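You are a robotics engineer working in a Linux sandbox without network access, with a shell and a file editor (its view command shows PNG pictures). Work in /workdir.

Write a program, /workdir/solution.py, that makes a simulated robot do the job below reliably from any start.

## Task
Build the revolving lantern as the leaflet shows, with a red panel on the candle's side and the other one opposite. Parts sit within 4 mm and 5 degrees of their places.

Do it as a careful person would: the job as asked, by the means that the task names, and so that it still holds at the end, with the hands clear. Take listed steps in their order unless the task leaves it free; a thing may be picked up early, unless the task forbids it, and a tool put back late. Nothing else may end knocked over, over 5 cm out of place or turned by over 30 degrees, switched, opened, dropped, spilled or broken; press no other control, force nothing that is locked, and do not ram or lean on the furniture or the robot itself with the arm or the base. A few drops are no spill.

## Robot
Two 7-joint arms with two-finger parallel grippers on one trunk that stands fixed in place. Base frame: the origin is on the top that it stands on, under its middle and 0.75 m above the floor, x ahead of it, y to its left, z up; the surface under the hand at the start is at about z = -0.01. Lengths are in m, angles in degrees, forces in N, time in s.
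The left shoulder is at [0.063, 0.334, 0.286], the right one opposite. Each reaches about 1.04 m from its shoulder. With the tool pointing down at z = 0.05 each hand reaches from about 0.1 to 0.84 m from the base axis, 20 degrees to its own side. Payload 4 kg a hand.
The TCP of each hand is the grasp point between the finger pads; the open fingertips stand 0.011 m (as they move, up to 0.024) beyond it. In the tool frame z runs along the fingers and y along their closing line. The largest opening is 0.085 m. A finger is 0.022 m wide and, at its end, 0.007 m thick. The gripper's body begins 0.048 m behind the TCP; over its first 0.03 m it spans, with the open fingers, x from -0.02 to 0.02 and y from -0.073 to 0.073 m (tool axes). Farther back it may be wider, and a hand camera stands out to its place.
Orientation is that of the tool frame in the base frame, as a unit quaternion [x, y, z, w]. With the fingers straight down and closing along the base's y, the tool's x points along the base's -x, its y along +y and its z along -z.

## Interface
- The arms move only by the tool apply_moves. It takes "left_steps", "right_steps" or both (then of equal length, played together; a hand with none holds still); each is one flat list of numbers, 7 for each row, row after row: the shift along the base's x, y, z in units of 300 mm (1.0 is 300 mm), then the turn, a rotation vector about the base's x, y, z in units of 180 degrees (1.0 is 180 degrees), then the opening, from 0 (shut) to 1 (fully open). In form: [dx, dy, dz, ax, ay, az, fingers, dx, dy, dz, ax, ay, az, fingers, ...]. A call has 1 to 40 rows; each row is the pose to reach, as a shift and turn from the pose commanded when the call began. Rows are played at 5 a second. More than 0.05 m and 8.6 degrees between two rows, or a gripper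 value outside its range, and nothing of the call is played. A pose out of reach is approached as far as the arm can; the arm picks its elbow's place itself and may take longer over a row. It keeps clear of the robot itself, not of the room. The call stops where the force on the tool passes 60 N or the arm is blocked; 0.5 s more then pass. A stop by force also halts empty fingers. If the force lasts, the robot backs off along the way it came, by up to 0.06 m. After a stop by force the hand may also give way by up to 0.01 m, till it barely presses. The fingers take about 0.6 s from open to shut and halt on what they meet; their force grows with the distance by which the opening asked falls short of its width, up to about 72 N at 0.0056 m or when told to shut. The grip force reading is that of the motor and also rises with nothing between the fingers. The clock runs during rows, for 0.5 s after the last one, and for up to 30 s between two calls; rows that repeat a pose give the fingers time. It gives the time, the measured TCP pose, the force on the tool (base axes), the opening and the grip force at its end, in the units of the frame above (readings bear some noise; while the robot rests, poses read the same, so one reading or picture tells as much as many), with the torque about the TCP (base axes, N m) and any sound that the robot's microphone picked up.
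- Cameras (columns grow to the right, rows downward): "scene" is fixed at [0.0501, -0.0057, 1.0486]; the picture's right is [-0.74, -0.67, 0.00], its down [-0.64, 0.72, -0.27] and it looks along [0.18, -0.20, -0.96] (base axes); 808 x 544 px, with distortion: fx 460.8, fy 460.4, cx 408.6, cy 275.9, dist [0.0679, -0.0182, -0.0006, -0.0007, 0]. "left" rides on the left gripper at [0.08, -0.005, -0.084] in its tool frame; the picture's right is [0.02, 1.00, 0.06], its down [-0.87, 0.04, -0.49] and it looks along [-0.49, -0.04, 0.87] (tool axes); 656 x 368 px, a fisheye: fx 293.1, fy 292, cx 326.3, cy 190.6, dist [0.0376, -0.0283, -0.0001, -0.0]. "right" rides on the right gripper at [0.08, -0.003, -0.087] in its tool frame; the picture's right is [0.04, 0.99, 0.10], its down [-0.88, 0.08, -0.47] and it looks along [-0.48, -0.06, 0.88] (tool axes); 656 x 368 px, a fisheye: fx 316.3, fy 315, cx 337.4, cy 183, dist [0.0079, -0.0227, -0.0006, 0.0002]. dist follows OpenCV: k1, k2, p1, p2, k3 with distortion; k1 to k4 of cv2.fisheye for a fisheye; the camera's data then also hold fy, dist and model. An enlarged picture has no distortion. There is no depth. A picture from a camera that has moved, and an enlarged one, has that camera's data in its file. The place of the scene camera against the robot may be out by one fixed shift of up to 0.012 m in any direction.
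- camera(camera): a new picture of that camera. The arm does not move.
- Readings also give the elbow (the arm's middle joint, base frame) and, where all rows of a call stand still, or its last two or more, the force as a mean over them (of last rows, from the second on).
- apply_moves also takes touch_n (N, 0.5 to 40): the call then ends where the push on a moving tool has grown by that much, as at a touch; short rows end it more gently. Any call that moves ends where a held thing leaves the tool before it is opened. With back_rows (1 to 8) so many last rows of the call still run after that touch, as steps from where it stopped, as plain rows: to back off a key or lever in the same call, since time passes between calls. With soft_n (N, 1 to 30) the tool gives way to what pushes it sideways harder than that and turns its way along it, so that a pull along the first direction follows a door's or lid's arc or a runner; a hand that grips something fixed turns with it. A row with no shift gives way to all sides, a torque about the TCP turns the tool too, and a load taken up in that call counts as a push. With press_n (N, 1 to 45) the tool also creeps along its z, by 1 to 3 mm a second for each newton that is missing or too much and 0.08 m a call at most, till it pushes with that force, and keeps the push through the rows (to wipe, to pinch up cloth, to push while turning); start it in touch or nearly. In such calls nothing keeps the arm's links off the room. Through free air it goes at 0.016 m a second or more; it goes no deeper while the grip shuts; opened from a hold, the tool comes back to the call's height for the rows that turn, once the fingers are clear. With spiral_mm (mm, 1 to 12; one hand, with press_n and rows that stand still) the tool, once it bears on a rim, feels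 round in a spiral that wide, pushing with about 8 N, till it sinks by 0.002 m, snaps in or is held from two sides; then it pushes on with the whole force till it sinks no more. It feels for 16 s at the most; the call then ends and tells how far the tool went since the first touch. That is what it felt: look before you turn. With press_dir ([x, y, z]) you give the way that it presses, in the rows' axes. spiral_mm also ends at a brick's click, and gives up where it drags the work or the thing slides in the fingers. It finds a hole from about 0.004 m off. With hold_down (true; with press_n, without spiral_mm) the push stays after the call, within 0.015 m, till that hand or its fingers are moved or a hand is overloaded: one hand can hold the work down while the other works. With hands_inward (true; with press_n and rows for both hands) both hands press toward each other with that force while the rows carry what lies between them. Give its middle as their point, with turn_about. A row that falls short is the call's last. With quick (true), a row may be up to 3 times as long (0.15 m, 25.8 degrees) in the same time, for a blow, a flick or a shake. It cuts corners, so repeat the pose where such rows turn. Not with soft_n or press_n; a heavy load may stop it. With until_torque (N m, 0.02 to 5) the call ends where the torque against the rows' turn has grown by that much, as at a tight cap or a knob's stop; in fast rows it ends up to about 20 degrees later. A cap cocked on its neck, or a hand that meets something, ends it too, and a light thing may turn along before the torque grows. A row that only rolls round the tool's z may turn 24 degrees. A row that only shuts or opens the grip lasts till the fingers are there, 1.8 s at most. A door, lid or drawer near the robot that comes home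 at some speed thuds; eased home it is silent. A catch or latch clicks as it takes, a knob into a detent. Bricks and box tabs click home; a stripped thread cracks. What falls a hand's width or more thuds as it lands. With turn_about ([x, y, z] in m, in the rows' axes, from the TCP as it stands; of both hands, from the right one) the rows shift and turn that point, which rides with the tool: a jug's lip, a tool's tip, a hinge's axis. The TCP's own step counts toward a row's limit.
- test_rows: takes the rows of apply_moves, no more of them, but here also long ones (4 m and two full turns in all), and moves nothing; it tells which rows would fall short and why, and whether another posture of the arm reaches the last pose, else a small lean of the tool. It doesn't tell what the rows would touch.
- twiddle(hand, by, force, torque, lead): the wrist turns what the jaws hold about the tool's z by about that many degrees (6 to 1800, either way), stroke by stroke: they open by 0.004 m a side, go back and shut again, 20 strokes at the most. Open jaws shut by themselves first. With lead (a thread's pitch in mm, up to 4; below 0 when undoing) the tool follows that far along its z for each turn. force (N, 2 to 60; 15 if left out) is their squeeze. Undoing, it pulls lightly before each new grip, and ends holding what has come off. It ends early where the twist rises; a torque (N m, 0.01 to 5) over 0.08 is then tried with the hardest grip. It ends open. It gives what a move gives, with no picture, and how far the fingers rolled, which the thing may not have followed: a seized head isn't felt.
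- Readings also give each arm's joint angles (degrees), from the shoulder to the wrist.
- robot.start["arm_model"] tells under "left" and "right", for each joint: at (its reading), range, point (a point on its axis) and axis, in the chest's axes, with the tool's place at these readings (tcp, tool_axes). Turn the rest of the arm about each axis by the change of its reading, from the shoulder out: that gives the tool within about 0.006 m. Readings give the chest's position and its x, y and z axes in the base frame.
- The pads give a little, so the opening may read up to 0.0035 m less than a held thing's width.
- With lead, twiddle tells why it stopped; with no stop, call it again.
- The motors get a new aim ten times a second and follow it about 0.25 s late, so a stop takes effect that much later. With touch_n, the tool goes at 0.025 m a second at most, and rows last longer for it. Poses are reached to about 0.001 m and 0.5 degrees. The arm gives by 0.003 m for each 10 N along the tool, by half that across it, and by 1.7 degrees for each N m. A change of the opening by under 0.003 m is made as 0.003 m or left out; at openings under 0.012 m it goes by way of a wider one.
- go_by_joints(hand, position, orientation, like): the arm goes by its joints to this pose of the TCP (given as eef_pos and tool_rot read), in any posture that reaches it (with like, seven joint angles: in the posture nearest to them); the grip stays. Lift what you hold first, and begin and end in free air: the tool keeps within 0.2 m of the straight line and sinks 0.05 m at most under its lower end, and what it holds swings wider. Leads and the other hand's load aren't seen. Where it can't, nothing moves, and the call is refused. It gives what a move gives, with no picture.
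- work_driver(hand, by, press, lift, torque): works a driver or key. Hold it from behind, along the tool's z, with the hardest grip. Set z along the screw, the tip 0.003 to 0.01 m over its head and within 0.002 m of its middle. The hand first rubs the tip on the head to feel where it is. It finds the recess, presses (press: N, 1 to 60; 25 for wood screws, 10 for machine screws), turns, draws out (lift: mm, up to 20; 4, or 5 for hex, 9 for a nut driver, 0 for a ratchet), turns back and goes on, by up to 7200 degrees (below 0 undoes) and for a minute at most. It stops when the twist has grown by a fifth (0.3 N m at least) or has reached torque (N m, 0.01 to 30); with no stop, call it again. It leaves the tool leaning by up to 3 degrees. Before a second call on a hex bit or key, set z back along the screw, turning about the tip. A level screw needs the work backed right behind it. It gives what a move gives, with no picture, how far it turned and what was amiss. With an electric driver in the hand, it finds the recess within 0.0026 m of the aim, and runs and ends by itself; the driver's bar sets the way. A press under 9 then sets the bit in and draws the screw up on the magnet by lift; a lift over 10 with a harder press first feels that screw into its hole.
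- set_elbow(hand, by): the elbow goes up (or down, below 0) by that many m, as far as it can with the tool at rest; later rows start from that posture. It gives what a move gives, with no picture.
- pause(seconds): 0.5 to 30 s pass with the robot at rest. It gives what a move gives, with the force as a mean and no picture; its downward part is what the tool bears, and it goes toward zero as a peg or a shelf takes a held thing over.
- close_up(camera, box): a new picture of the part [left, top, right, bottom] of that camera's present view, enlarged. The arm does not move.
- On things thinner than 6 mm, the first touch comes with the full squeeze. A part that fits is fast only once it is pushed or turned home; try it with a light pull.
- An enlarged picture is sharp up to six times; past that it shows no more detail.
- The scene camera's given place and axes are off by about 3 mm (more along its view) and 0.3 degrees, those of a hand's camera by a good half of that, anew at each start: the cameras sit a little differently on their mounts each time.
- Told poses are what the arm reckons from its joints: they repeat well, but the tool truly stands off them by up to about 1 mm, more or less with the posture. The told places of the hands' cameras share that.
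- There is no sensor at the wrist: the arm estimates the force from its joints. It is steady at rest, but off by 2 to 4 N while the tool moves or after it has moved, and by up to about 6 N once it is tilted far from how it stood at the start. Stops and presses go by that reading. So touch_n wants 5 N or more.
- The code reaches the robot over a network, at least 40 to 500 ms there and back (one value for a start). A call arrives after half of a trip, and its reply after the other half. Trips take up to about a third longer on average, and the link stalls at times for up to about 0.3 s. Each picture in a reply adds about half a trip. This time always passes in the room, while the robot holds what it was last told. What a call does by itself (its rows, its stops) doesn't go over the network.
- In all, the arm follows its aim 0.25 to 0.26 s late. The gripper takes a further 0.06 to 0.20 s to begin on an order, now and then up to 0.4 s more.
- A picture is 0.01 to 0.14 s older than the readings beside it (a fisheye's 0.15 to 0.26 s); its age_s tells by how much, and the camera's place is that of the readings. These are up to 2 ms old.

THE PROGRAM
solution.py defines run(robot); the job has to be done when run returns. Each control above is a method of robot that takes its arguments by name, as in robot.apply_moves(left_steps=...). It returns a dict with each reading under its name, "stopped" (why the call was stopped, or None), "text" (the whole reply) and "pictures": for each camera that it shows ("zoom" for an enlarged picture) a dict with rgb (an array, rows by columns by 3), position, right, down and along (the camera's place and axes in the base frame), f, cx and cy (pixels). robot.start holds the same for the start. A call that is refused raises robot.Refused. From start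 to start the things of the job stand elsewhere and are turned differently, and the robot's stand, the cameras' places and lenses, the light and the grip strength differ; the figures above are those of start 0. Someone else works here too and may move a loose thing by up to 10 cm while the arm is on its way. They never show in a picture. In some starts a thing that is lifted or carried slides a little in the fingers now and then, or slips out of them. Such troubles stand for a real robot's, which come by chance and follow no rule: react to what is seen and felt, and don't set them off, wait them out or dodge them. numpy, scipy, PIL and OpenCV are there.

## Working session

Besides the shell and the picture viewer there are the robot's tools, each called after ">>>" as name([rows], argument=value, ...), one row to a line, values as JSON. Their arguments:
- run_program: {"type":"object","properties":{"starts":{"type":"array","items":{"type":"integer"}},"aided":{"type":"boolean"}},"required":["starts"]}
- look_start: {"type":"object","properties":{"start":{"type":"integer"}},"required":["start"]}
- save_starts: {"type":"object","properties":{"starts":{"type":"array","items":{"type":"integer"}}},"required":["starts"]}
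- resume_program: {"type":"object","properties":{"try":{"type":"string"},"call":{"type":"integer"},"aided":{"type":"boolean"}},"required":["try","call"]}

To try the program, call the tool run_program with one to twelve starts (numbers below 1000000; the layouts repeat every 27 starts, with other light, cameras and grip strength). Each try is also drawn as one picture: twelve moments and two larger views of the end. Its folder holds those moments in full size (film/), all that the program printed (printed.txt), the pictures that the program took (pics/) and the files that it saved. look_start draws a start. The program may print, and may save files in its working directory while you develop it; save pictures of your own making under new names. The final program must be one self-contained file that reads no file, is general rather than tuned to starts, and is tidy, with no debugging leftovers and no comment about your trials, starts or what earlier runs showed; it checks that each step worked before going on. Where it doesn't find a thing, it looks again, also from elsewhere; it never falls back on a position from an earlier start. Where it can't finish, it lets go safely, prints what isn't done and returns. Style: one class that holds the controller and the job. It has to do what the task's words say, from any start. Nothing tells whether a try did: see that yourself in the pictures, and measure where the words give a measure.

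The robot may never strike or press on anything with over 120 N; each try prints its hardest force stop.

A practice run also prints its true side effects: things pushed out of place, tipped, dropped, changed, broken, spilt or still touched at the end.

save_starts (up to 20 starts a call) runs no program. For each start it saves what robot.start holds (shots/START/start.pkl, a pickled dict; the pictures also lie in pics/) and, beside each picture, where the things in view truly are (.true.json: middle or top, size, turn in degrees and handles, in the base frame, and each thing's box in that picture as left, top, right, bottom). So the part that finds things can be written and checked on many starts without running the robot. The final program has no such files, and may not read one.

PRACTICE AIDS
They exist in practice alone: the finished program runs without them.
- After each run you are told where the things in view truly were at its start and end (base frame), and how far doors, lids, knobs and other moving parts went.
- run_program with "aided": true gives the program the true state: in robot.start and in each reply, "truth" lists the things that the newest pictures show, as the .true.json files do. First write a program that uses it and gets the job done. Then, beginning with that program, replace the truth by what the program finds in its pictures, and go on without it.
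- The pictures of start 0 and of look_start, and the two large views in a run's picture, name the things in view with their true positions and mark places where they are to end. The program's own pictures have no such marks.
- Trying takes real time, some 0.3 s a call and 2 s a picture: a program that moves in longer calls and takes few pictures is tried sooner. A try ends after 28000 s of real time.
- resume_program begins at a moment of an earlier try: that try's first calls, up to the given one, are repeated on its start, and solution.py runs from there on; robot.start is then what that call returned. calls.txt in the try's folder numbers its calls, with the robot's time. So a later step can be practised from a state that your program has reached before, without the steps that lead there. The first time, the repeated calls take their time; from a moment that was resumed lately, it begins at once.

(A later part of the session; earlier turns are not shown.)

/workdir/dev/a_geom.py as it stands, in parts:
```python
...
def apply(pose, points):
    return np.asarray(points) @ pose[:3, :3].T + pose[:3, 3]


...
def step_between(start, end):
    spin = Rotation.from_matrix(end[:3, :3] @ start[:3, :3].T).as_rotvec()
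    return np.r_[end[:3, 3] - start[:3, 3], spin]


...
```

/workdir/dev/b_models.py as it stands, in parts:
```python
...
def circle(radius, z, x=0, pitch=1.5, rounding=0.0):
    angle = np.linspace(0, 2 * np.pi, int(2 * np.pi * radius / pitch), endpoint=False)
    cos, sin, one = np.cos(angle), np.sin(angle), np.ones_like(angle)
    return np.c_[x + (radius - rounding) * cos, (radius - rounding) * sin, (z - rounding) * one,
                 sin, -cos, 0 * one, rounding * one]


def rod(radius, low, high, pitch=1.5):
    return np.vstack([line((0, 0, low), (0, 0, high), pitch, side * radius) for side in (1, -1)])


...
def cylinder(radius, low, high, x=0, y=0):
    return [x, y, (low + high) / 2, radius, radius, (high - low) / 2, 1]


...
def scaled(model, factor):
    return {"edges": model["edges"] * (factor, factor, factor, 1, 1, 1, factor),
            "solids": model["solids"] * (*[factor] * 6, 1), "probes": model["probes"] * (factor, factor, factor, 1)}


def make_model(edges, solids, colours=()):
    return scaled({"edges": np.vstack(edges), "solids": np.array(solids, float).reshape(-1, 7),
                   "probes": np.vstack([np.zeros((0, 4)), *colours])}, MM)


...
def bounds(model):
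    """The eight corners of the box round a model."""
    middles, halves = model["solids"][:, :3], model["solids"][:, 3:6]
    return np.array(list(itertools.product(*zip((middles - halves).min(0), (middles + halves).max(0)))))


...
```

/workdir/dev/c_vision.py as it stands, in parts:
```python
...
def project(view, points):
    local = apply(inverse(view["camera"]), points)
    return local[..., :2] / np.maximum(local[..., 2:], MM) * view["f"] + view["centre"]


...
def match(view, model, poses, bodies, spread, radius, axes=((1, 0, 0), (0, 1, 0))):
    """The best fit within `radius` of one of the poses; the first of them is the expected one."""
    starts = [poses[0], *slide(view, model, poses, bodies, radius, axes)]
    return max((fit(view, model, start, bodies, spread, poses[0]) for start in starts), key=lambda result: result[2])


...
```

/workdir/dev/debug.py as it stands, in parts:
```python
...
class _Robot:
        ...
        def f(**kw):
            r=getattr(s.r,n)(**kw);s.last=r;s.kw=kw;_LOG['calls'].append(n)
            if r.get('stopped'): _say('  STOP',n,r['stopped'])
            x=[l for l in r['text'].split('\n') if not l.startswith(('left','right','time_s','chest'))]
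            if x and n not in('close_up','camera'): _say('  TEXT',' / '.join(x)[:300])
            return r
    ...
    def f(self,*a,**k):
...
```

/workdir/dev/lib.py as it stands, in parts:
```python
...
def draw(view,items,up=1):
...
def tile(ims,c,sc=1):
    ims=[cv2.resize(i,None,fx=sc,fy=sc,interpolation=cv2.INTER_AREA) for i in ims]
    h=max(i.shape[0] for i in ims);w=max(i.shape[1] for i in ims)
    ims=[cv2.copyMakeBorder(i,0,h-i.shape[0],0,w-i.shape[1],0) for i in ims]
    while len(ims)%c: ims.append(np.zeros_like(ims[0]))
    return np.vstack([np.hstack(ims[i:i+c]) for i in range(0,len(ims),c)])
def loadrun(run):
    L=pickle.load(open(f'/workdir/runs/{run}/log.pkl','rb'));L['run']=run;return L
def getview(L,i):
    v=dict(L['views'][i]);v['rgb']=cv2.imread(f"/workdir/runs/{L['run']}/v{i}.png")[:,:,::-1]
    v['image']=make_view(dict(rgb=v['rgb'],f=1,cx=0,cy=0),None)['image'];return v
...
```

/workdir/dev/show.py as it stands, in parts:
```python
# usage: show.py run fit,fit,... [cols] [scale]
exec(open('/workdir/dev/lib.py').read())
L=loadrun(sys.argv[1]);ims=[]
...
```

View /workdir/tmp/a.png

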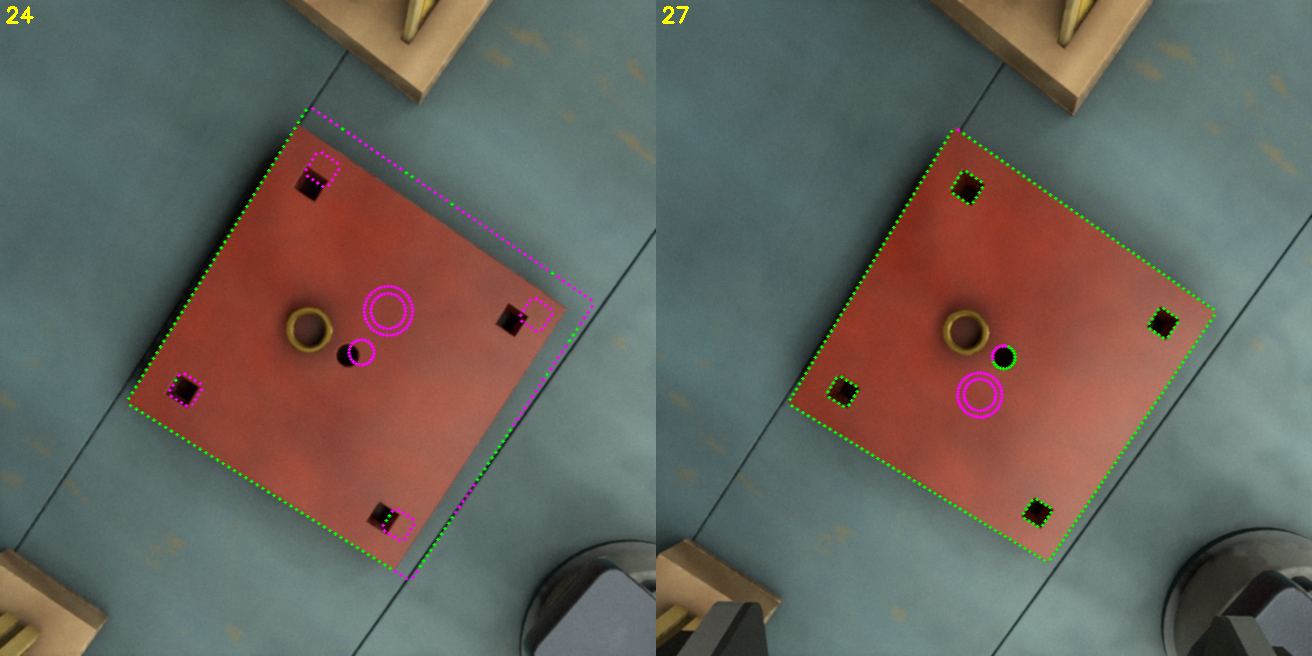

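```bash
cd /workdir && sed -n '/===== candle/,$p' runs/015_start4/log.txt | cut -c1-250 | head -60
```

```text
  84.3 ===== candle call 31 real 74
  88.8   set_fingers left 0.0308 -> None w 0.0312 g 0.1 F [-1.9, -0.6, 0.0] e [ 0.  -0.1 -0.1 -0.1 -0.   0. ]
  95.7   swing right <280.0 -620.0 360.0 y-0.0 t-0.0> -> None q [-51.1, 6.9, 2.4, 89.3, -0.4, 83.7, 53.4]
  99.1   swing left <277.2 339.4 214.5 y-0.0 t-12.0> -> None q [-6.8, 4.2, -5.0, 122.6, 0.8, 65.2, 1.6]
 100.2    fit#67 v10 refit candle share 0.72 size 1.001 d [-0.5  0.1  0.1] [-0.  0. -0.]
 103.8    fit#68 v11 refit candle share 0.52 size 0.999 d [ 0.8 -0.4 -0.4] [ 0.1 -0.   0. ]
 107.8   feel_down left <277.4 339.1 30.8 y-0.0 t-12.0> -> 0.0006 w 0.0312 g 0.1 F [-2.0, 0.1, 0.6] e [-0.3  0.2  0.6 -0.1 -0.1 -0.2]
 109.4   set_fingers left 0.0000 -> None w 0.0144 g 52.4 F [-2.4, -0.6, 0.7] e [ 0.4 -0.3  0.6 -0.1 -0.1 -0.2]
 109.4   grasp left candle <2.9 -0.0 39.8 y-0.0 t-12.0> -> None 
 120.7   swing left <295.0 -155.0 230.8 y150.1 t-12.0> -> None q [69.5, 28.0, 1.8, 85.3, 8.0, 57.4, 137.9]
 121.8    fit#69 v12 fit_held candle share 0.57 size 1.001 d [-0.2 -0.1  0.4] [-1.2 -1.2 -0. ]
 121.8    fit#70 v12 refit base share 0.92 size 0.997 d [-1.  -0.8 -0.3] [-0.   0.1  0.1]
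 125.6    fit#71 v13 fit_held candle share 0.60 size 1.001 d [-0.7  0.3  3.4] [1.1 1.9 0. ]
 125.6    fit#72 v13 refit base share 0.87 size 0.997 d [ 0.5  0.4 -0.6] [-0.1  0.  -0. ]
 126.8   STOP apply_moves stopped in row 9 (left hand): the force on the tool changed by as much as was asked; the commanded pose now lies on the row's line, as far along as the tool got
 126.8   TEXT stopped in row 9 (left hand): the force on the tool changed by as much as was asked; the commanded pose now lies on the row's line, as far along as the tool got
 129.4   feel_down left <295.1 -155.8 55.9 y150.1 t-12.5> 0.0025 -> 0.0051 w 0.0144 g 52.1 F [-2.6, -0.5, 0.7] e [-0.  -0.3  0.  -0.   0.3  0.2]
 129.4  ! insert the candle stopped 5 mm short of its seat
 134.2   swing left <297.0 -154.6 227.1 y90.1 t-12.5> -> None q [25.0, 43.3, -65.9, 85.8, 41.6, 64.5, 175.0]
 135.2    fit#73 v14 fit_held candle share 0.58 size 1.001 d [-0.2  3.3  1.2] [3.  0.3 0. ]
 135.2    fit#74 v14 refit base share 0.93 size 0.998 d [-0.4  0.5 -0.2] [0.1 0.  0.1]
 139.1    fit#75 v15 fit_held candle share 0.62 size 1.001 d [0.3 1.1 0.8] [ 0.1 -0.2 -0. ]
 139.1    fit#76 v15 refit base share 0.86 size 0.997 d [ 0.4 -0.5 -0.5] [ 0.1  0.1 -0. ]
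 140.3   STOP apply_moves stopped in row 5 (left hand): the force on the tool changed by as much as was asked; the commanded pose now lies on the row's line, as far along as the tool got
 140.3   TEXT stopped in row 5 (left hand): the force on the tool changed by as much as was asked; the commanded pose now lies on the row's line, as far along as the tool got
 141.9   feel_down left <296.9 -157.2 53.9 y90.1 t-15.5> 0.0025 -> 0.0174 w 0.0144 g 51.3 F [-2.6, 0.4, -0.9] e [ 0.6  0.   0.  -0.3  0.  -0.2]
 141.9  ! insert the candle stopped 17 mm short of its seat
 145.0    fit#77 v16 fit_held candle share 0.55 size 1.000 d [0.2 0.4 0.4] [-0.4 -0.1 -0. ]
 145.0    fit#78 v16 refit base share 0.95 size 0.998 d [-0.5  0.  -0.2] [ 0.  0. -0.]
 148.9    fit#79 v17 fit_held candle share 0.63 size 1.000 d [-0.1  0.3  0.2] [-0.1 -0.2  0. ]
 148.9    fit#80 v17 refit base share 0.83 size 0.997 d [ 0.3 -0.  -0.6] [0.1 0.1 0. ]
 150.1   STOP apply_moves stopped in row 4 (left hand): the force on the tool changed by as much as was asked; the commanded pose now lies on the row's line, as far along as the tool got
 150.1   TEXT stopped in row 4 (left hand): the force on the tool changed by as much as was asked; the commanded pose now lies on the row's line, as far along as the tool got
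 151.4   feel_down left <296.7 -158.2 53.3 y90.2 t-15.1> 0.0025 -> 0.0180 w 0.0144 g 51.3 F [-1.7, 0.0, 1.1] e [ 0.6  0.3  0.  -0.  -0.3 -0.2]
 151.4  ! insert the candle stopped 18 mm short of its seat
 154.5    fit#81 v18 fit_held candle share 0.60 size 1.000 d [-0.5 -0.5 -0.1] [-0.5  0.3  0. ]
 154.5    fit#82 v18 refit base share 0.94 size 0.998 d [-0.5 -0.3 -0.3] [0.1 0.  0. ]
 158.6    fit#83 v19 fit_held candle share 0.61 size 1.000 d [0.5 0.5 0.2] [ 0.4 -0.2 -0. ]
 158.6    fit#84 v19 refit base share 0.84 size 0.997 d [ 0.5 -0.  -0.6] [ 0.1  0.1 -0. ]
 159.7   STOP apply_moves stopped in row 5 (left hand): the force on the tool changed by as much as was asked; the commanded pose now lies on the row's line, as far along as the tool got
 159.7   TEXT stopped in row 5 (left hand): the force on the tool changed by as much as was asked; the commanded pose now lies on the row's line, as far along as the tool got
 161.2   feel_down left <296.7 -158.5 53.2 y90.1 t-15.0> 0.0025 -> 0.0180 w 0.0144 g 51.3 F [-1.0, -0.2, 0.8] e [ 0.2 -0.5  0.   0.3  0.2 -0.1]
 161.2  ! insert the candle stopped 18 mm short of its seat
 161.2  ! build_in the candle stopped 18 mm short of its seat
 161.2 Traceback (most recent call last):
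  File "solution.py", line 1231, in run
    try: MAIN(B)
         ~~~~^^^
  File "solution.py", line 1242, in MAIN
    else: B.build_in(name,seat)
          ~~~~~~~~~~^^^^^^^^^^^
  File "solution.py", line 1211, in f
    try: r=g(self,*a,**k)
           ~^^^^^^^^^^^^^
  File "solution.py", line 1144, in build_in
    self.persist(carry, remedy)
    ~~~~~~~~~~~~^^^^^^^^^^^^^^^
  File "solution.py", line 1126, in persist
    return action()
  File "solution.py", line 1137, in carry
```

```bash
cd /workdir && sed -n '/===== candle/,$p' runs/015_start9/log.txt | grep -v swing| cut -c1-190 | sed 's/  */ /g'
```

```text
 89.7 ===== candle call 32 real 77
 95.2 set_fingers left 0.0308 -> None w 0.0308 g 0.0 F [3.8, 0.1, 1.6] e [-0.2 0.3 0.5 0.1 0. 0.1]
 99.8 fit#68 v10 refit candle share 0.74 size 1.004 d [-2. 1.1 0.5] [ 0. -0. 0.]
 103.4 fit#69 v11 refit candle share 0.65 size 1.005 d [ 0.3 -1. 0.8] [ 0. -0. -0.]
 107.1 feel_down left <385.7 237.9 33.1 y-60.0 t-12.0> -> 0.0000 w 0.0308 g 0.0 F [1.5, 1.3, 1.9] e [-0.2 0.3 0. -0.1 -0. -0.1]
 108.5 set_fingers left 0.0000 -> None w 0.0144 g 32.3 F [1.5, 1.3, 2.4] e [-0.3 0.2 0.1 -0.1 -0. -0.1]
 108.5 grasp left candle <1.5 -2.5 39.8 y-60.0 t-12.0> -> None 
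 116.1 fit#70 v12 fit_held candle share 0.50 size 1.000 d [ 0.1 -0.5 0.5] [-1. -0.5 0. ]
 116.1 fit#71 v12 refit base share 0.89 size 1.001 d [ 0.4 -1.3 0.1] [ 0. -0. -0.]
 119.9 fit#72 v13 fit_held candle share 0.57 size 0.999 d [-0.2 0.9 -1.1] [ 0.6 -0. -0. ]
 119.9 fit#73 v13 refit base share 0.88 size 1.000 d [0.1 0.2 0.1] [-0.1 0. -0.1]
 123.4 feel_down left <171.7 99.0 62.5 y-82.9 t-12.4> 0.0025 -> 0.0002 w 0.0144 g 31.6 F [2.6, 2.0, 3.7] e [-0.1 0.5 0.2 0.4 -0. 0. ]
 125.0 set_fingers left 0.0308 -> None w 0.0312 g 0.1 F [2.7, 0.2, 1.5] e [-0.1 0.6 0.2 -0.1 -0.2 -0.1]
 127.4 fit#74 v14 refit base share 0.81 size 1.001 d [-0.2 0.1 0.2] [-0. 0. 0.1]
 127.4 fit#75 v14 fit_seated candle share 0.74 size 1.001 d [-0.3 1.5 1.4] [-0.8 0. -0. ]
 127.4 insert left candle base <22.2 0.0 29.6 y0.0 t0.0> -> None 
 127.4 build_in candle <22.2 0.0 29.6 y0.0 t0.0> -> None 
 127.4 ===== spindle call 59 real 115
 131.1 set_fingers left 0.0202 -> None w 0.0203 g 0.1 F [1.8, 0.0, 1.3] e [ 0. 0.2 -0.3 -0.1 -0.2 -0.1]
 136.1 fit#76 v15 refit post rack share 0.78 size 1.000 d [-0.3 0.1 0. ] [ 0.1 0.1 -0. ]
 139.6 fit#77 v16 refit post rack share 0.81 size 0.999 d [ 0.1 -0.1 -0.2] [ 0. 0. -0.]
 140.8 fit#78 v16 fit_seated spindle share 0.92 size 1.000 d [ 0.1 -0. -0. ] [-0. 0. 0.]
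 144.8 feel_down left <223.9 241.3 97.1 y-66.5 t-12.0> -> 0.0003 w 0.0199 g 0.0 F [2.8, 1.6, 1.8] e [ 0.3 -0.1 0.3 -0.2 0.2 -0.2]
 146.3 set_fingers left 0.0000 -> None w 0.0039 g 28.4 F [2.8, 1.6, 1.8] e [ 0.3 -0.1 0.3 -0.2 0.2 -0.2]
 146.3 grasp left spindle <-2.6 -1.5 74.3 y-150.0 t-12.0> -> None 
 149.5 fit#79 v17 rack_follows share 0.83 size 1.000 d [0.1 0.1 0.7] [ 0.3 -0.5 -0.1]
 149.5 fit#80 v17 rack_follows share 0.59 size 1.000 d [ 0.8 -1.5 -0.3] [ 0.1 -0.3 -0. ]
 149.5 fit#81 v17 rack_follows share 0.60 size 1.000 d [ 0.5 -1.6 -0.6] [ 0.2 -0.4 0.1]
 149.5 fit#82 v17 rack_follows share 0.60 size 1.000 d [ 0.8 -2.7 -0.8] [-0. -0.2 -0.2]
 149.5 fit#83 v17 rack_follows share 0.62 size 1.000 d [ 0.3 -1.2 -0.8] [ 0.2 -0.4 0.3]
 149.5 fit#84 v17 rack_follows share 0.60 size 1.000 d [ 1.2 -1.9 -0.7] [ 0.4 -0.2 -0.4]
 149.5 rack_follows left <-105.6 0.0 29.6 y0.0 t0.0> -> False 
 158.0 fit#85 v18 fit_held spindle share 0.90 size 0.999 d [-0.1 0.1 -1.8] [-0.1 -0.2 0. ]
 158.0 fit#86 v18 refit base share 0.82 size 1.000 d [-0.2 -0.7 -0. ] [-0. -0.2 -0.1]
 162.1 fit#87 v19 fit_held spindle share 0.69 size 1.000 d [-0.1 0.1 -0.3] [ 0.1 -0.1 -0. ]
 162.1 fit#88 v19 refit base share 0.93 size 1.000 d [-0.2 0.2 0. ] [-0. -0. 0.]
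 166.6 feel_down left <193.8 92.1 98.5 y-22.8 t-12.2> 0.0025 -> 0.0013 w 0.0039 g 28.0 F [2.4, 0.0, 5.1] e [ 0.5 -0. 1.3 0.1 0.1 -0.2]
 168.0 set_fingers left 0.0202 -> None w 0.0199 g 0.1 F [2.1, 0.3, 2.1] e [ 0.5 -0. 0.2 0.1 0.1 -0.2]
 170.4 fit#89 v20 refit base share 0.78 size 1.001 d [0. 0. 0.1] [-0. -0.1 0. ]
 170.4 fit#90 v20 fit_seated spindle share 0.86 size 1.000 d [ 0. 0. -0.1] [ 0. -0. 0.]
 170.4 insert left spindle base <0.0 0.0 29.6 y0.0 t0.0> -> None 
 170.4 build_in spindle <0.0 0.0 29.6 y0.0 t0.0> -> None 
 174.3 set_fingers left 0.0308 -> None w 0.0308 g 0.0 F [2.5, 0.1, 1.0] e [ 0.1 0.5 -0.1 -0. 0.1 -0.2]
 182.0 fit#91 v21 refit drum share 0.67 size 0.998 d [ 0.7 0.4 -0.2] [-0. 0. -0.]
 185.8 fit#92 v22 refit drum share 0.84 size 1.002 d [0.1 0.3 0.4] [-0.1 -0. 0. ]
 189.6 feel_down left <356.9 296.0 57.7 y-75.0 t-0.0> -> -0.0003 w 0.0308 g 0.1 F [1.5, 0.4, 2.3] e [-0.6 0.4 -0.3 -0.2 0.1 -0. ]
 191.1 set_fingers left 0.0000 -> None w 0.0148 g 31.8 F [1.3, 0.5, 2.7] e [-0.5 0.4 -0.1 -0.1 0.1 -0. ]
 191.1 grasp left drum <0.0 -0.0 64.4 y-75.0 t-0.0> -> None 
 199.6 fit#93 v23 fit_held drum share 0.81 size 1.001 d [ 0.6 -1.1 1. ] [-0.9 -0.9 0. ]
 199.6 fit#94 v23 refit base share 0.87 size 1.001 d [0.4 0.1 0.1] [-0. -0. -0.]
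 203.1 fit#95 v24 fit_held drum share 0.81 size 1.000 d [ 0.1 -0.1 0.1] [-0.1 -0.2 0. ]
 203.1 fit#96 v24 refit base share 0.95 size 1.000 d [ 0.2 -0.1 0. ] [ 0. -0.1 -0. ]
 204.3 STOP apply_moves stopped in row 36 (left hand): the force on the tool changed by as much as was asked; the commanded pose now lies on the row's line, as far along as the tool got
 204.3 TEXT stopped in row 36 (left hand): the force on the tool changed by as much as was asked; the commanded pose now lies on the row's line, as far along as the tool got
 212.0 feel_down left <191.8 93.6 112.2 y-67.8 t-1.3> 0.0015 -> 0.0090 w 0.0148 g 32.1 F [1.4, 0.1, 3.1] e [ 0.1 -0.3 0. -0.1 -0.2 -0.2]
 213.4 set_fingers left 0.0300 -> None w 0.0304 g 0.0 F [1.4, 0.1, 2.6] e [ 0.1 -0.3 0. 0. -0.1 -0.2]
 215.4 fit#97 v25 fit_seated drum share 0.88 size 1.001 d [ 0.2 -0.6 0.2] [-0.1 -0. -0. ]
 215.4 ===== post 1 call 118 real 206
 217.2 set_fingers left 0.0350 -> None w 0.0351 g 0.0 F [1.1, -0.1, 0.3] e [-0.4 0.2 -0.2 -0.1 -0.2 -0.2]
 224.9 fit#98 v26 refit post rack share 0.86 size 1.002 d [ 0.4 -0.1 0.2] [ 0.1 -0. -0.2]
 228.0 fit#99 v27 refit post rack share 0.84 size 1.003 d [ 0.3 -0.1 0.3] [ 0.1 -0. -0. ]
 229.2 fit#100 v27 fit_seated post 1 share 0.95 size 1.003 d [0. 0.1 0.7] [0. 0. 0.]
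 233.2 feel_down left <247.8 456.4 139.7 y83.3 t-12.0> -> -0.0003 w 0.0351 g 0.0 F [2.6, 0.4, 1.0] e [-0.3 -0.3 -0.3 -0.1 0. -0.2]
 234.6 set_fingers left 0.0000 -> None w 0.0191 g 32.2 F [2.7, 0.3, 1.3] e [-0.2 -0.3 -0.2 -0.2 -0.1 -0.2]
 234.6 grasp left post 1 <2.9 -0.0 116.1 y-0.0 t-12.0> -> None 
 237.0 fit#101 v28 rack_follows share 0.75 size 1.000 d [-0.1 0.4 1. ] [-0.1 -0.1 0.1]
 237.0 fit#102 v28 rack_follows share 0.34 size 1.000 d [ 2.1 -0.1 1.4] [-0.7 -0.8 0.2]
 237.0 fit#103 v28 rack_follows share 0.32 size 1.000 d [ 2.1 -0.7 -0.6] [ 0.1 -0.9 0.3]
 237.0 fit#104 v28 rack_follows share 0.36 size 1.000 d [ 1.3 1.1 -0.7] [ 0.3 -0.6 -0.3]
 237.0 fit#105 v28 rack_follows share 0.30 size 1.000 d [ 2.4 -0.6 -1.5] [ 0.7 -1.1 0.4]
 237.0 fit#106 v28 rack_follows share 0.39 size 1.000 d [1. 0.5 0.7] [-0.4 -0.5 -0.4]
 237.0 rack_follows left <105.6 0.0 29.6 y0.0 t0.0> -> False 
 251.2 fit#107 v29 fit_held post 1 share 0.82 size 1.001 d [-1.3 0.1 0.5] [-0.1 0.3 0. ]
 251.2 fit#108 v29 refit base share 0.92 size 1.002 d [ 0. -0.3 0.1] [0.2 0.2 0.1]
 255.3 fit#109 v30 fit_held post 1 share 0.81 size 1.000 d [-0.1 0. 0.2] [ 0. -0. 0.]
 255.3 fit#110 v30 refit base share 0.88 size 1.000 d [ 0.4 -0.3 0.1] [ 0.2 0. -0. ]
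 260.0 feel_down left <221.8 16.2 137.6 y157.2 t-12.2> 0.0025 -> 0.0021 w 0.0191 g 31.7 F [2.4, 1.5, 6.6] e [ 0.1 -0.3 2.1 0. 0.2 0. ]
 261.9 set_fingers left 0.0350 -> None w 0.0351 g 0.0 F [2.6, 0.3, 1.5] e [ 0. -0.2 2. -0.1 0.2 0. ]
 264.4 fit#111 v31 refit base share 0.83 size 1.001 d [-0. 0.1 0.1] [0.1 0.2 0.1]
 264.4 fit#112 v31 fit_seated post 1 share 0.97 size 1.003 d [-0.3 -0.1 0.7] [-0.1 0. -0.1]
 264.4 insert left post 1 base <-59.2 59.2 29.6 y0.0 t0.0> -> None 
 264.4 build_in post 1 <-59.2 59.2 29.6 y0.0 t0.0> -> None 
 264.4 ===== post 2 call 149 real 262
 264.4 set_fingers left 0.0350 -> None w 0.0351 g 0.0 F [1.3, -0.4, 0.1] e [-0.6 0.3 -0. -0.1 0.2 0. ]
 275.9 fit#113 v32 refit post rack share 0.75 size 1.002 d [-0.6 0.2 0.2] [ 0.2 -0.1 0.1]
 278.9 fit#114 v33 refit post rack share 0.76 size 1.002 d [ 0.2 -0.1 0.3] [ 0.1 0.1 -0. ]
 280.1 fit#115 v33 fit_seated post 2 share 0.93 size 1.003 d [0.1 0.3 0.6] [ 0.2 0. -3.6]
 284.1 feel_down left <241.5 403.9 139.6 y79.7 t-11.8> -> -0.0003 w 0.0351 g 0.0 F [2.7, 1.1, 1.4] e [ 0.1 0.1 -0.3 -0.2 -0. -0.1]
 285.5 set_fingers left 0.0000 -> None w 0.0187 g 32.0 F [2.9, 1.1, 1.5] e [ 0.1 0.1 -0.2 -0.1 -0.1 -0.1]
 285.5 grasp left post 2 <2.9 -0.0 116.1 y-0.0 t-12.0> -> None 
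 287.9 fit#116 v34 rack_follows share 0.87 size 1.000 d [-0.1 0. 1. ] [-0.1 -0. 0.1]
 287.9 fit#117 v34 rack_follows share 0.50 size 1.000 d [-1.3 1.2 0.9] [-0.2 0.3 0.1]
 287.9 fit#118 v34 rack_follows share 0.49 size 1.000 d [-1.5 0.3 0.5] [-1.2 0.5 -0.1]
 287.9 fit#119 v34 rack_follows share 0.51 size 1.000 d [-1. 0.5 -0.7] [-1. 0.2 0.2]
 287.9 fit#120 v34 rack_follows share 0.50 size 1.000 d [-1.7 0.4 0.1] [-0.7 0.6 -0.3]
 287.9 fit#121 v34 rack_follows share 0.52 size 1.000 d [-1.1 0.1 0.2] [-1.9 0.4 0.2]
 287.9 rack_follows left <52.8 0.0 29.6 y0.0 t0.0> -> False 
 298.2 fit#122 v35 fit_held post 2 share 0.82 size 1.001 d [0.6 0.1 0.6] [ 0.1 -0. 0. ]
 298.2 fit#123 v35 refit base share 0.87 size 1.001 d [-0.8 0.1 0.1] [ 0.1 0. -0.1]
 302.5 fit#124 v36 fit_held post 2 share 0.84 size 1.000 d [-0. 0.1 -0.1] [-0. -0.1 -0. ]
 302.5 fit#125 v36 refit base share 0.77 size 1.001 d [-0.2 0.1 0.1] [-0. -0. -0.]
 307.2 feel_down left <115.5 60.5 137.8 y-22.8 t-12.1> 0.0025 -> 0.0014 w 0.0187 g 31.9 F [2.3, 2.1, 6.7] e [ 0.3 0.1 1.4 -0.1 0.2 0.1]
 309.0 set_fingers left 0.0350 -> None w 0.0351 g 0.0 F [2.0, 1.5, 1.4] e [ 0.3 0.1 1.4 -0.1 0.2 0.1]
 311.4 fit#126 v37 refit base share 0.73 size 1.001 d [ 0.2 -0.1 0.1] [-0. -0.1 0. ]
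 311.4 fit#127 v37 fit_seated post 2 share 0.92 size 1.002 d [-0.2 -0.1 0.6] [-0.1 0. 0. ]
 311.4 insert left post 2 base <59.2 59.2 29.6 y0.0 t0.0> -> None 
 311.4 build_in post 2 <59.2 59.2 29.6 y0.0 t0.0> -> None 
 311.4 ===== post 3 call 179 real 311
 311.4 set_fingers left 0.0350 -> None w 0.0351 g 0.0 F [2.5, 1.1, 1.6] e [ 0.5 -0. -0. -0.1 0.2 0.1]
 319.5 fit#128 v38 refit post rack share 0.86 size 1.002 d [-0.1 -0.4 0.2] [ 0.2 -0.1 0.1]
 322.5 fit#129 v39 refit post rack share 0.87 size 1.002 d [ 0. -0. 0.2] [ 0.1 -0.1 -0. ]
 322.5 fit#130 v39 fit_seated post 3 share 0.94 size 1.003 d [0.1 0.4 0.7] [0. 0. 1.7]
 326.8 feel_down left <235.3 354.4 140.4 y85.2 t-24.0> -> -0.0005 w 0.0351 g 0.0 F [2.6, -0.1, 2.2] e [-0. 0.3 -0.5 0. -0.1 -0.1]
 328.2 set_fingers left 0.0000 -> None w 0.0191 g 32.3 F [2.7, -0.1, 2.5] e [-0. 0.2 -0.5 0. -0.1 -0.1]
 328.2 grasp left post 3 <5.9 -0.0 116.8 y-0.0 t-24.0> -> None 
 330.6 fit#131 v40 rack_follows share 0.88 size 1.000 d [-0.1 0.1 0.1] [ 0.1 0. -0. ]
 330.6 fit#132 v40 rack_follows share 0.55 size 1.000 d [ 1.3 1.2 -2.5] [ 3.2 -0.3 -0.6]
 330.6 fit#133 v40 rack_follows share 0.46 size 1.000 d [ 1.2 0.8 -2.9] [-0.4 0.1 0.3]
 330.6 fit#134 v40 rack_follows share 0.55 size 1.000 d [ 1.2 0.4 -2.4] [ 2.1 -0.1 -0.6]
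 330.6 fit#135 v40 rack_follows share 0.53 size 1.000 d [ 1.2 1.4 -3.8] [-1.4 -0. 0.7]
 330.6 fit#136 v40 rack_follows share 0.57 size 1.000 d [ 1.2 -0.2 -2.2] [ 1. 0. -0.7]
 330.6 rack_follows left <0.0 0.0 29.6 y0.0 t0.0> -> False 
 339.2 fit#137 v41 fit_held post 3 share 0.87 size 0.998 d [ 0.4 0.2 -4.2] [0.2 0. 0.1]
 339.2 fit#138 v41 refit base share 0.83 size 1.001 d [-0.3 0.1 0.1] [ 0.1 -0.1 -0.1]
 343.5 fit#139 v42 fit_held post 3 share 0.85 size 1.000 d [-0.1 0.1 -0.1] [0. 0.1 0. ]
 343.5 fit#140 v42 refit base share 0.80 size 1.003 d [-0. 0.1 0.3] [ 0. -0.2 -0. ]
 348.2 feel_down left <273.0 122.9 143.3 y-23.0 t-23.8> 0.0025 -> 0.0019 w 0.0187 g 31.9 F [3.2, 1.9, 8.2] e [0.3 0.3 1.9 0.3 0.2 0.2]
 350.0 set_fingers left 0.0350 -> None w 0.0351 g 0.0 F [3.0, 1.6, 3.2] e [0.2 0.3 1.9 0.3 0.2 0.2]
 352.4 fit#141 v43 refit base share 0.79 size 1.004 d [-0.3 -0.2 0.4] [-0. -0. 0.1]
 352.4 fit#142 v43 fit_seated post 3 share 0.92 size 1.003 d [0.3 0.1 0.7] [-0.1 -0. 0.1]
 352.4 insert left post 3 base <-59.2 -59.2 29.6 y0.0 t0.0> -> None 
 352.4 build_in post 3 <-59.2 -59.2 29.6 y0.0 t0.0> -> None 
 352.4 ===== post 4 call 208 real 357
 352.4 set_fingers left 0.0350 -> None w 0.0351 g 0.1 F [2.5, 0.1, 0.8] e [ 0.1 0.4 -0. 0.2 0.2 0.2]
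 357.3 fit#143 v44 refit post rack share 0.92 size 1.000 d [-1. 0.7 -0. ] [ 0. -0.2 0. ]
 360.2 fit#144 v45 refit post rack share 0.92 size 1.000 d [0.3 0. 0. ] [-0. -0.2 0. ]
 361.3 fit#145 v45 fit_seated post 4 share 0.91 size 1.002 d [-0.1 -0.3 0.6] [0. 0.1 1.9]
 365.3 feel_down left <230.8 296.0 139.6 y-4.6 t-12.1> -> 0.0002 w 0.0351 g 0.0 F [2.0, 0.0, 2.6] e [ 0.3 0.2 0.2 -0.1 0. 0.2]
 366.9 set_fingers left 0.0000 -> None w 0.0187 g 31.4 F [2.0, -0.1, 2.6] e [ 0.4 0.2 0.2 -0.1 -0.1 0.1]
 366.9 grasp left post 4 <-0.0 -2.9 116.1 y-90.0 t-12.0> -> None 
 369.3 fit#146 v46 rack_follows share 1.00 size 1.000 d [ 0.2 -0.3 0.3] [ 0.1 -0.5 -0.1]
 369.3 fit#147 v46 rack_follows share 0.99 size 1.000 d [ 0.3 -0.2 -9.5] [-0. -0.6 -0. ]
 369.3 fit#148 v46 rack_follows share 0.99 size 1.000 d [ 0.4 0.5 -8.3] [ 1.2 -0.7 0. ]
 369.3 fit#149 v46 rack_follows share 0.99 size 1.000 d [ 0.2 -0.9 -10.8] [-1.3 -0.4 -0.1]
 369.3 fit#150 v46 rack_follows share 0.99 size 1.000 d [ 0.6 1.3 -7. ] [ 2.4 -0.9 0.1]
 369.3 fit#151 v46 rack_follows share 0.56 size 1.000 d [ 3.3 1.3 -1.8] [-0.3 0.7 -0.8]
 369.3 rack_follows left <-52.8 0.0 29.6 y0.0 t0.0> -> False 
 376.9 fit#152 v47 fit_held post 4 share 0.83 size 1.000 d [ 0.6 -0.1 0.1] [ 0. -0.2 0.1]
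 376.9 fit#153 v47 refit base share 0.82 size 1.001 d [0.7 0.2 0.1] [-0. -0.1 0. ]
 381.7 fit#154 v48 fit_held post 4 share 0.72 size 1.000 d [-0.4 0.5 -0.2] [ 0.2 0.1 -0. ]
 381.7 fit#155 v48 refit base share 0.79 size 1.003 d [-0. -0.1 0.4] [ 0. -0.1 0. ]
 386.5 feel_down left <161.7 169.5 138.4 y-22.8 t-12.0> 0.0025 -> 0.0015 w 0.0187 g 31.5 F [3.3, 1.1, 4.6] e [ 0.2 0.3 1.5 0.2 0. -0. ]
 387.9 set_fingers left 0.0350 -> None w 0.0351 g 0.1 F [3.2, 1.0, 1.1] e [ 0.3 0.3 0.2 0.2 0. -0. ]
 390.3 fit#156 v49 refit base share 0.81 size 1.003 d [-0.2 0.1 0.3] [ 0. -0.1 -0. ]
 390.3 fit#157 v49 fit_seated post 4 share 0.88 size 1.001 d [-0.1 0.2 0.4] [-0.1 -0.1 -0. ]
 390.3 insert left post 4 base <59.2 -59.2 29.6 y0.0 t0.0> -> None 
 390.3 build_in post 4 <59.2 -59.2 29.6 y0.0 t0.0> -> None 
 390.3 ===== yellow panel 2 call 238 real 399
 393.1 set_fingers right 0.0198 -> None w 0.0195 g 0.1 F [0.3, -0.5, -1.7] e [ 0.2 0. -0.1 0.2 0.1 0. ]
 410.8 fit#158 v50 refit panel rack share 0.78 size 1.001 d [ 1.1 -0.6 0.1] [-0. -0.1 0.1]
 414.4 fit#159 v51 refit panel rack share 0.72 size 1.001 d [ 0.1 -0. 0.1] [-0. -0.1 -0. ]
 414.4 fit#160 v51 fit_seated yellow panel 2 share 0.88 size 1.000 d [-0.2 0.3 0. ] [ 0.1 -0. 0.1]
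 418.1 feel_down right <351.0 -129.2 110.2 y-99.0 t-0.1> -> -0.0002 w 0.0195 g 0.2 F [0.5, -0.4, 0.2] e [-0.6 -0.1 -0.2 -0.3 0.2 0. ]
 419.6 set_fingers right 0.0000 -> None w 0.0035 g 27.8 F [-0.1, -0.6, 0.7] e [ 0.3 0.3 0.3 -0.2 0.1 0. ]
 419.6 grasp right yellow panel 2 <-0.0 0.0 112.7 y180.0 t-0.0> -> None 
 436.3 fit#161 v52 fit_held yellow panel 2 share 0.76 size 0.996 d [-0.4 -0.2 -7.9] [-0.1 0.1 0. ]
 436.3 fit#162 v52 refit base share 0.84 size 1.002 d [-0. 0.1 0.2] [ 0. 0.1 -0. ]
 439.7 fit#163 v53 fit_held yellow panel 2 share 0.91 size 1.000 d [ 0.4 -0.1 -0.8] [-0.2 -0.4 0. ]
 439.7 fit#164 v53 refit base share 0.86 size 1.002 d [-0.2 -0.1 0.2] [-0. 0.1 0. ]
 449.8 feel_down right <214.3 147.6 143.6 y157.2 t0.4> 0.0025 -> 0.0011 w 0.0035 g 28.0 F [-0.8, 0.5, 0.5] e [ 0. 0.3 1.1 0.2 -0.2 -0.1]
 451.1 set_fingers right 0.0198 -> None w 0.0199 g 0.1 F [-1.2, 0.2, -1.3] e [-0.3 0.1 -0.3 -0. 0.3 -0.1]
 453.6 fit#165 v54 refit base share 0.87 size 1.002 d [0.8 0.6 0.2] [ 0. 0.1 -0. ]
 453.6 fit#166 v54 fit_seated yellow panel 2 share 0.99 size 1.000 d [0.2 0.4 0. ] [ 0.2 -0. -0.1]
 453.6 insert right yellow panel 2 base <-0.0 -59.2 29.6 y180.0 t0.0> -> None 
 453.6 build_in yellow panel 2 <-0.0 -59.2 29.6 y180.0 t0.0> -> None 
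 453.6 ===== red panel 2 call 266 real 465
 453.6 set_fingers right 0.0198 -> None w 0.0199 g 0.0 F [-0.7, 1.2, -0.8] e [ 0. -0.1 0. -0. 0.3 -0.1]
 459.8 fit#167 v55 refit panel rack share 0.78 size 1.001 d [-1.4 -0.2 0.1] [ 0.1 0.1 -0.1]
 463.2 fit#168 v56 refit panel rack share 0.77 size 1.001 d [ 0.4 -0.2 0.1] [0.1 0.1 0. ]
 464.4 fit#169 v56 fit_seated red panel 2 share 0.92 size 1.000 d [ 0.1 -0.4 0.1] [-0.1 0. 0. ]
 467.6 feel_down right <308.6 -123.2 110.3 y80.8 t-0.1> -> 0.0000 w 0.0199 g 0.1 F [0.7, -0.5, 0.8] e [ 0.3 -0.3 0. 0.3 -0. 0.2]
 469.0 set_fingers right 0.0000 -> None w 0.0035 g 27.6 F [1.0, -0.4, 0.7] e [ 0.3 -0.4 0. 0.3 -0. 0.2]
 469.0 grasp right red panel 2 <0.0 -0.0 112.7 y-0.0 t-0.0> -> None 
 470.5 STOP apply_moves stopped in row 3 (right hand): the held thing left the tool; the commanded pose is now the measured one
 470.5 TEXT stopped in row 3 (right hand): the held thing left the tool; the commanded pose is now the measured one
 472.0 ! insert the red panel 2 slipped out of the right hand
 473.4 set_fingers right 0.0160 -> None w 0.016 g 0.0 F [0.6, 1.0, -1.6] e [-0. 0.1 0. 0.3 -0. 0.2]
 474.9 set_fingers right 0.0198 -> None w 0.0199 g 0.0 F [0.6, 1.0, -1.6] e [-0.1 0.1 0. 0.3 -0. 0.2]
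 477.0 Traceback (most recent call last):
 File "solution.py", line 1231, in run
 try: MAIN(B)
 ~~~~^^^
 File "solution.py", line 1242, in MAIN
 else: B.build_in(name,seat)
 ~~~~~~~~~~^^^^^^^^^^^
 File "solution.py", line 1211, in f
 try: r=g(self,*a,**k)
 ~^^^^^^^^^^^^^
 File "solution.py", line 1144, in build_in
 self.persist(carry, remedy)
 ~~~~~~~~~~~~^^^^^^^^^^^^^^^
 File "solution.py", line 1126, in persist
 return action()
 File "solution.py", line 1136, in carry
 hand = holder if holder in HANDS else self.take(name, self.where("base") @ seat)
 ~~~~~~~~~^^^^^^^^^^^^^^^^^^^^^^^^^^^^^^^^^
 File "solution.py", line 1092, in take
 self.grasp(hand, name, grip)
 ~~~~~~~~~~^^^^^^^^^^^^^^^^^^
 File "solution.py", line 1211, in f
 try: r=g(self,*a,**k)
 ~^^^^^^^^^^^^^
 File "solution.py", line 1020, in grasp
 view = self.approach(hand, thing.holder or name, lambda: self.where(name) @ grip, top + 0.015)
 File "solution.py", line 1005, in approach
 if not self.refit(view, name, radius):
 ~~~~~~~~~~^^^^^^^^^^^^^^^^^^^^
 File "solution.py", line 868, in refit
 spread = [radius / 2, radius / 2, 0.7 * MM, 0.2 * DEG, 0.2 * DEG, 5 * radius * bool(LOOSE_TURNS[name]), 0.004]
 ~~~~~~~~~~~^^^^^^
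KeyError: 'red panel 2'
```

```bash
cd /workdir && cat > dev/crop.py <<'E'
# usage: crop.py run:fit,run:fit  [cols] -- crops round the model, raw + overlay
exec(open('/workdir/dev/lib.py').read())
ims=[];R={}
for a in sys.argv[1].split(','):
    r,i=a.split(':');L=R.get(r) or R.setdefault(r,loadrun(r));f=L['fits'][int(i)];v=getview(L,f['view'])
    m=scaled(f['model'],f['res'][1]);px=project(v,apply(f['res'][0],bounds(m)));c=(px.min(0)+px.max(0))/2;h=np.ptp(px,axis=0).max()*0.62
    up=int(np.ceil(160/h));x0,y0=np.maximum((c-h)*up,0).astype(int);n=int(2*h*up)
    for it in ([],[(m,f['res'][0],f['args'][1])]):
        im=draw(v,it,up)[y0:y0+n,x0:x0+n];im=cv2.resize(im,None,fx=320/n,fy=320/n,interpolation=cv2.INTER_AREA);cv2.putText(im,a[4:],(3,14),0,0.45,(0,255,255),1);ims.append(im)
cv2.imwrite('/workdir/tmp/a.png',tile(ims,int(sys.argv[2]) if sys.argv[2:] else 4))
E
python3 dev/crop.py 015_start4:67,015_start4:68,015_start4:69,015_start4:71,015_start4:73,015_start4:75,015_start9:69,015_start9:75
```

```text
(no output)
```

View /workdir/tmp/a.png

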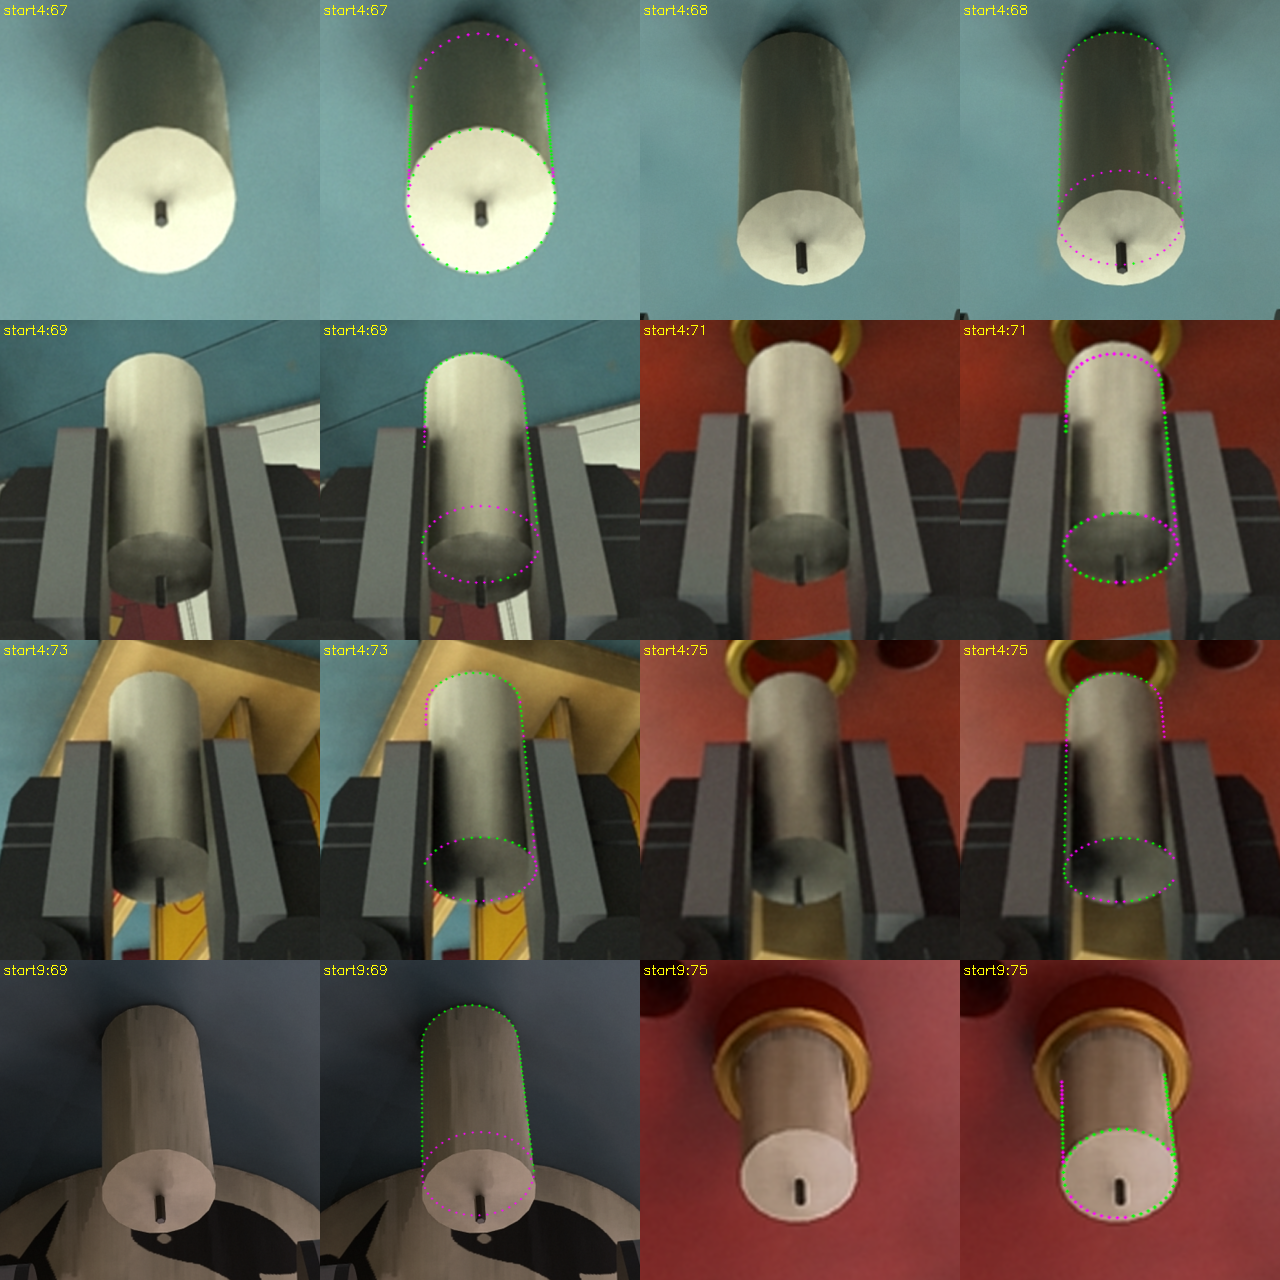

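```bash
cd /workdir && cat > tmp/cand.py <<'E'
exec(open('/workdir/dev/lib.py').read())
for r,ids in (('015_start4',(67,68,69,71,73,75)),('015_start9',(68,69,70,72,75))):
    L=loadrun(r)
    for i in ids:
        f=L['fits'][i];v=getview(L,f['view']);o=[]
        for H in (31,31.5,32,32.5):
            m=scaled(make_model([rod(7,1,H-1,1),circle(7,0,pitch=1),circle(7,H,pitch=1)],[cylinder(7,0,H),cylinder(0.7,H,H+5)]),v['size'])
            res=match(v,m,*f['args']);o.append(f'{H}: {res[2]:.2f} {res[1]:.3f} {np.round(step_between(f["p0"],res[0])[:3]*1000,1)}')
        print(r,i,' | '.join(o))
E
python3 tmp/cand.py; python3 dev/crop.py 015_start9:85,015_start9:87,015_start9:92,015_start9:95,015_start9:97,015_start9:109,015_start9:161,015_start9:163
```

```text
015_start4 67 31: 0.77 1.000 [0.7 0.2 0. ] | 31.5: 0.77 0.999 [ 0.7  0.2 -0.1] | 32: 0.69 0.999 [ 1.   0.3 -0.1] | 32.5: 0.72 0.999 [ 1.2  0.3 -0.2]
015_start4 68 31: 0.75 1.001 [ 0.9 -0.5  0.1] | 31.5: 0.82 0.999 [ 0.8 -0.4 -0.4] | 32: 0.76 0.999 [ 1.3 -0.4 -0.5] | 32.5: 0.74 0.997 [ 1.3 -0.4 -0.9]
015_start4 69 31: 0.62 1.000 [-0.2 -0.   0.2] | 31.5: 0.65 0.999 [ 0.7 -0.7 -1.2] | 32: 0.66 0.999 [ 1.3 -0.7 -1.6] | 32.5: 0.64 0.999 [ 1.5 -0.8 -1.8]
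015_start4 71 31: 0.72 1.000 [-0.5  0.2  0.4] | 31.5: 0.74 1.000 [ 0.  -0.1 -0.2] | 32: 0.71 1.000 [ 0.1 -0.1 -0.2] | 32.5: 0.70 1.000 [ 0.6 -0.4 -0.8]
015_start4 73 31: 0.74 0.999 [ 0.  -0.6 -3.2] | 31.5: 0.67 1.000 [ 0.  -0.1 -2.3] | 32: 0.68 1.000 [ 0.  -1.1 -3.4] | 32.5: 0.68 1.000 [ 0.  -0.5 -2.6]
015_start4 75 31: 0.75 0.998 [ 0.2 -3.3 -3.5] | 31.5: 0.66 0.999 [ 0.2 -2.8 -2.9] | 32: 0.67 0.999 [ 0.2 -3.  -3. ] | 32.5: 0.67 0.999 [ 0.2 -3.3 -3.2]
015_start9 68 31: 0.98 1.004 [-1.4 -0.   0.4] | 31.5: 0.97 1.002 [-1.4 -0.   0.2] | 32: 0.92 1.001 [-1.3 -0.2  0.1] | 32.5: 0.88 1.001 [-1.2 -0.4  0.1]
015_start9 69 31: 0.97 1.006 [ 0.4 -1.1  1. ] | 31.5: 0.87 1.003 [ 0.3 -0.8  0.4] | 32: 0.90 1.003 [ 0.5 -1.3  0.4] | 32.5: 0.83 1.002 [ 0.6 -1.5  0.1]
015_start9 70 31: 0.75 1.001 [ 0.2 -1.3  1.6] | 31.5: 0.75 0.999 [-0.2  0.5 -0.5] | 32: 0.75 1.000 [ 0.1 -0.2  0.4] | 32.5: 0.72 1.000 [ 0.1  0.5 -0.3]
015_start9 72 31: 0.67 1.000 [ 0.  -0.1 -0.1] | 31.5: 0.67 1.000 [-0.1  0.6 -0.8] | 32: 0.67 1.000 [-0.2  0.7 -0.8] | 32.5: 0.65 1.000 [ 0.3  1.  -1.2]
015_start9 75 31: 0.83 1.001 [-0.1  0.3  0.7] | 31.5: 0.84 1.001 [-0.   0.2  0.4] | 32: 0.83 1.001 [-0.  -0.   0.2] | 32.5: 0.83 1.000 [ 0.  -0.2 -0. ]
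```

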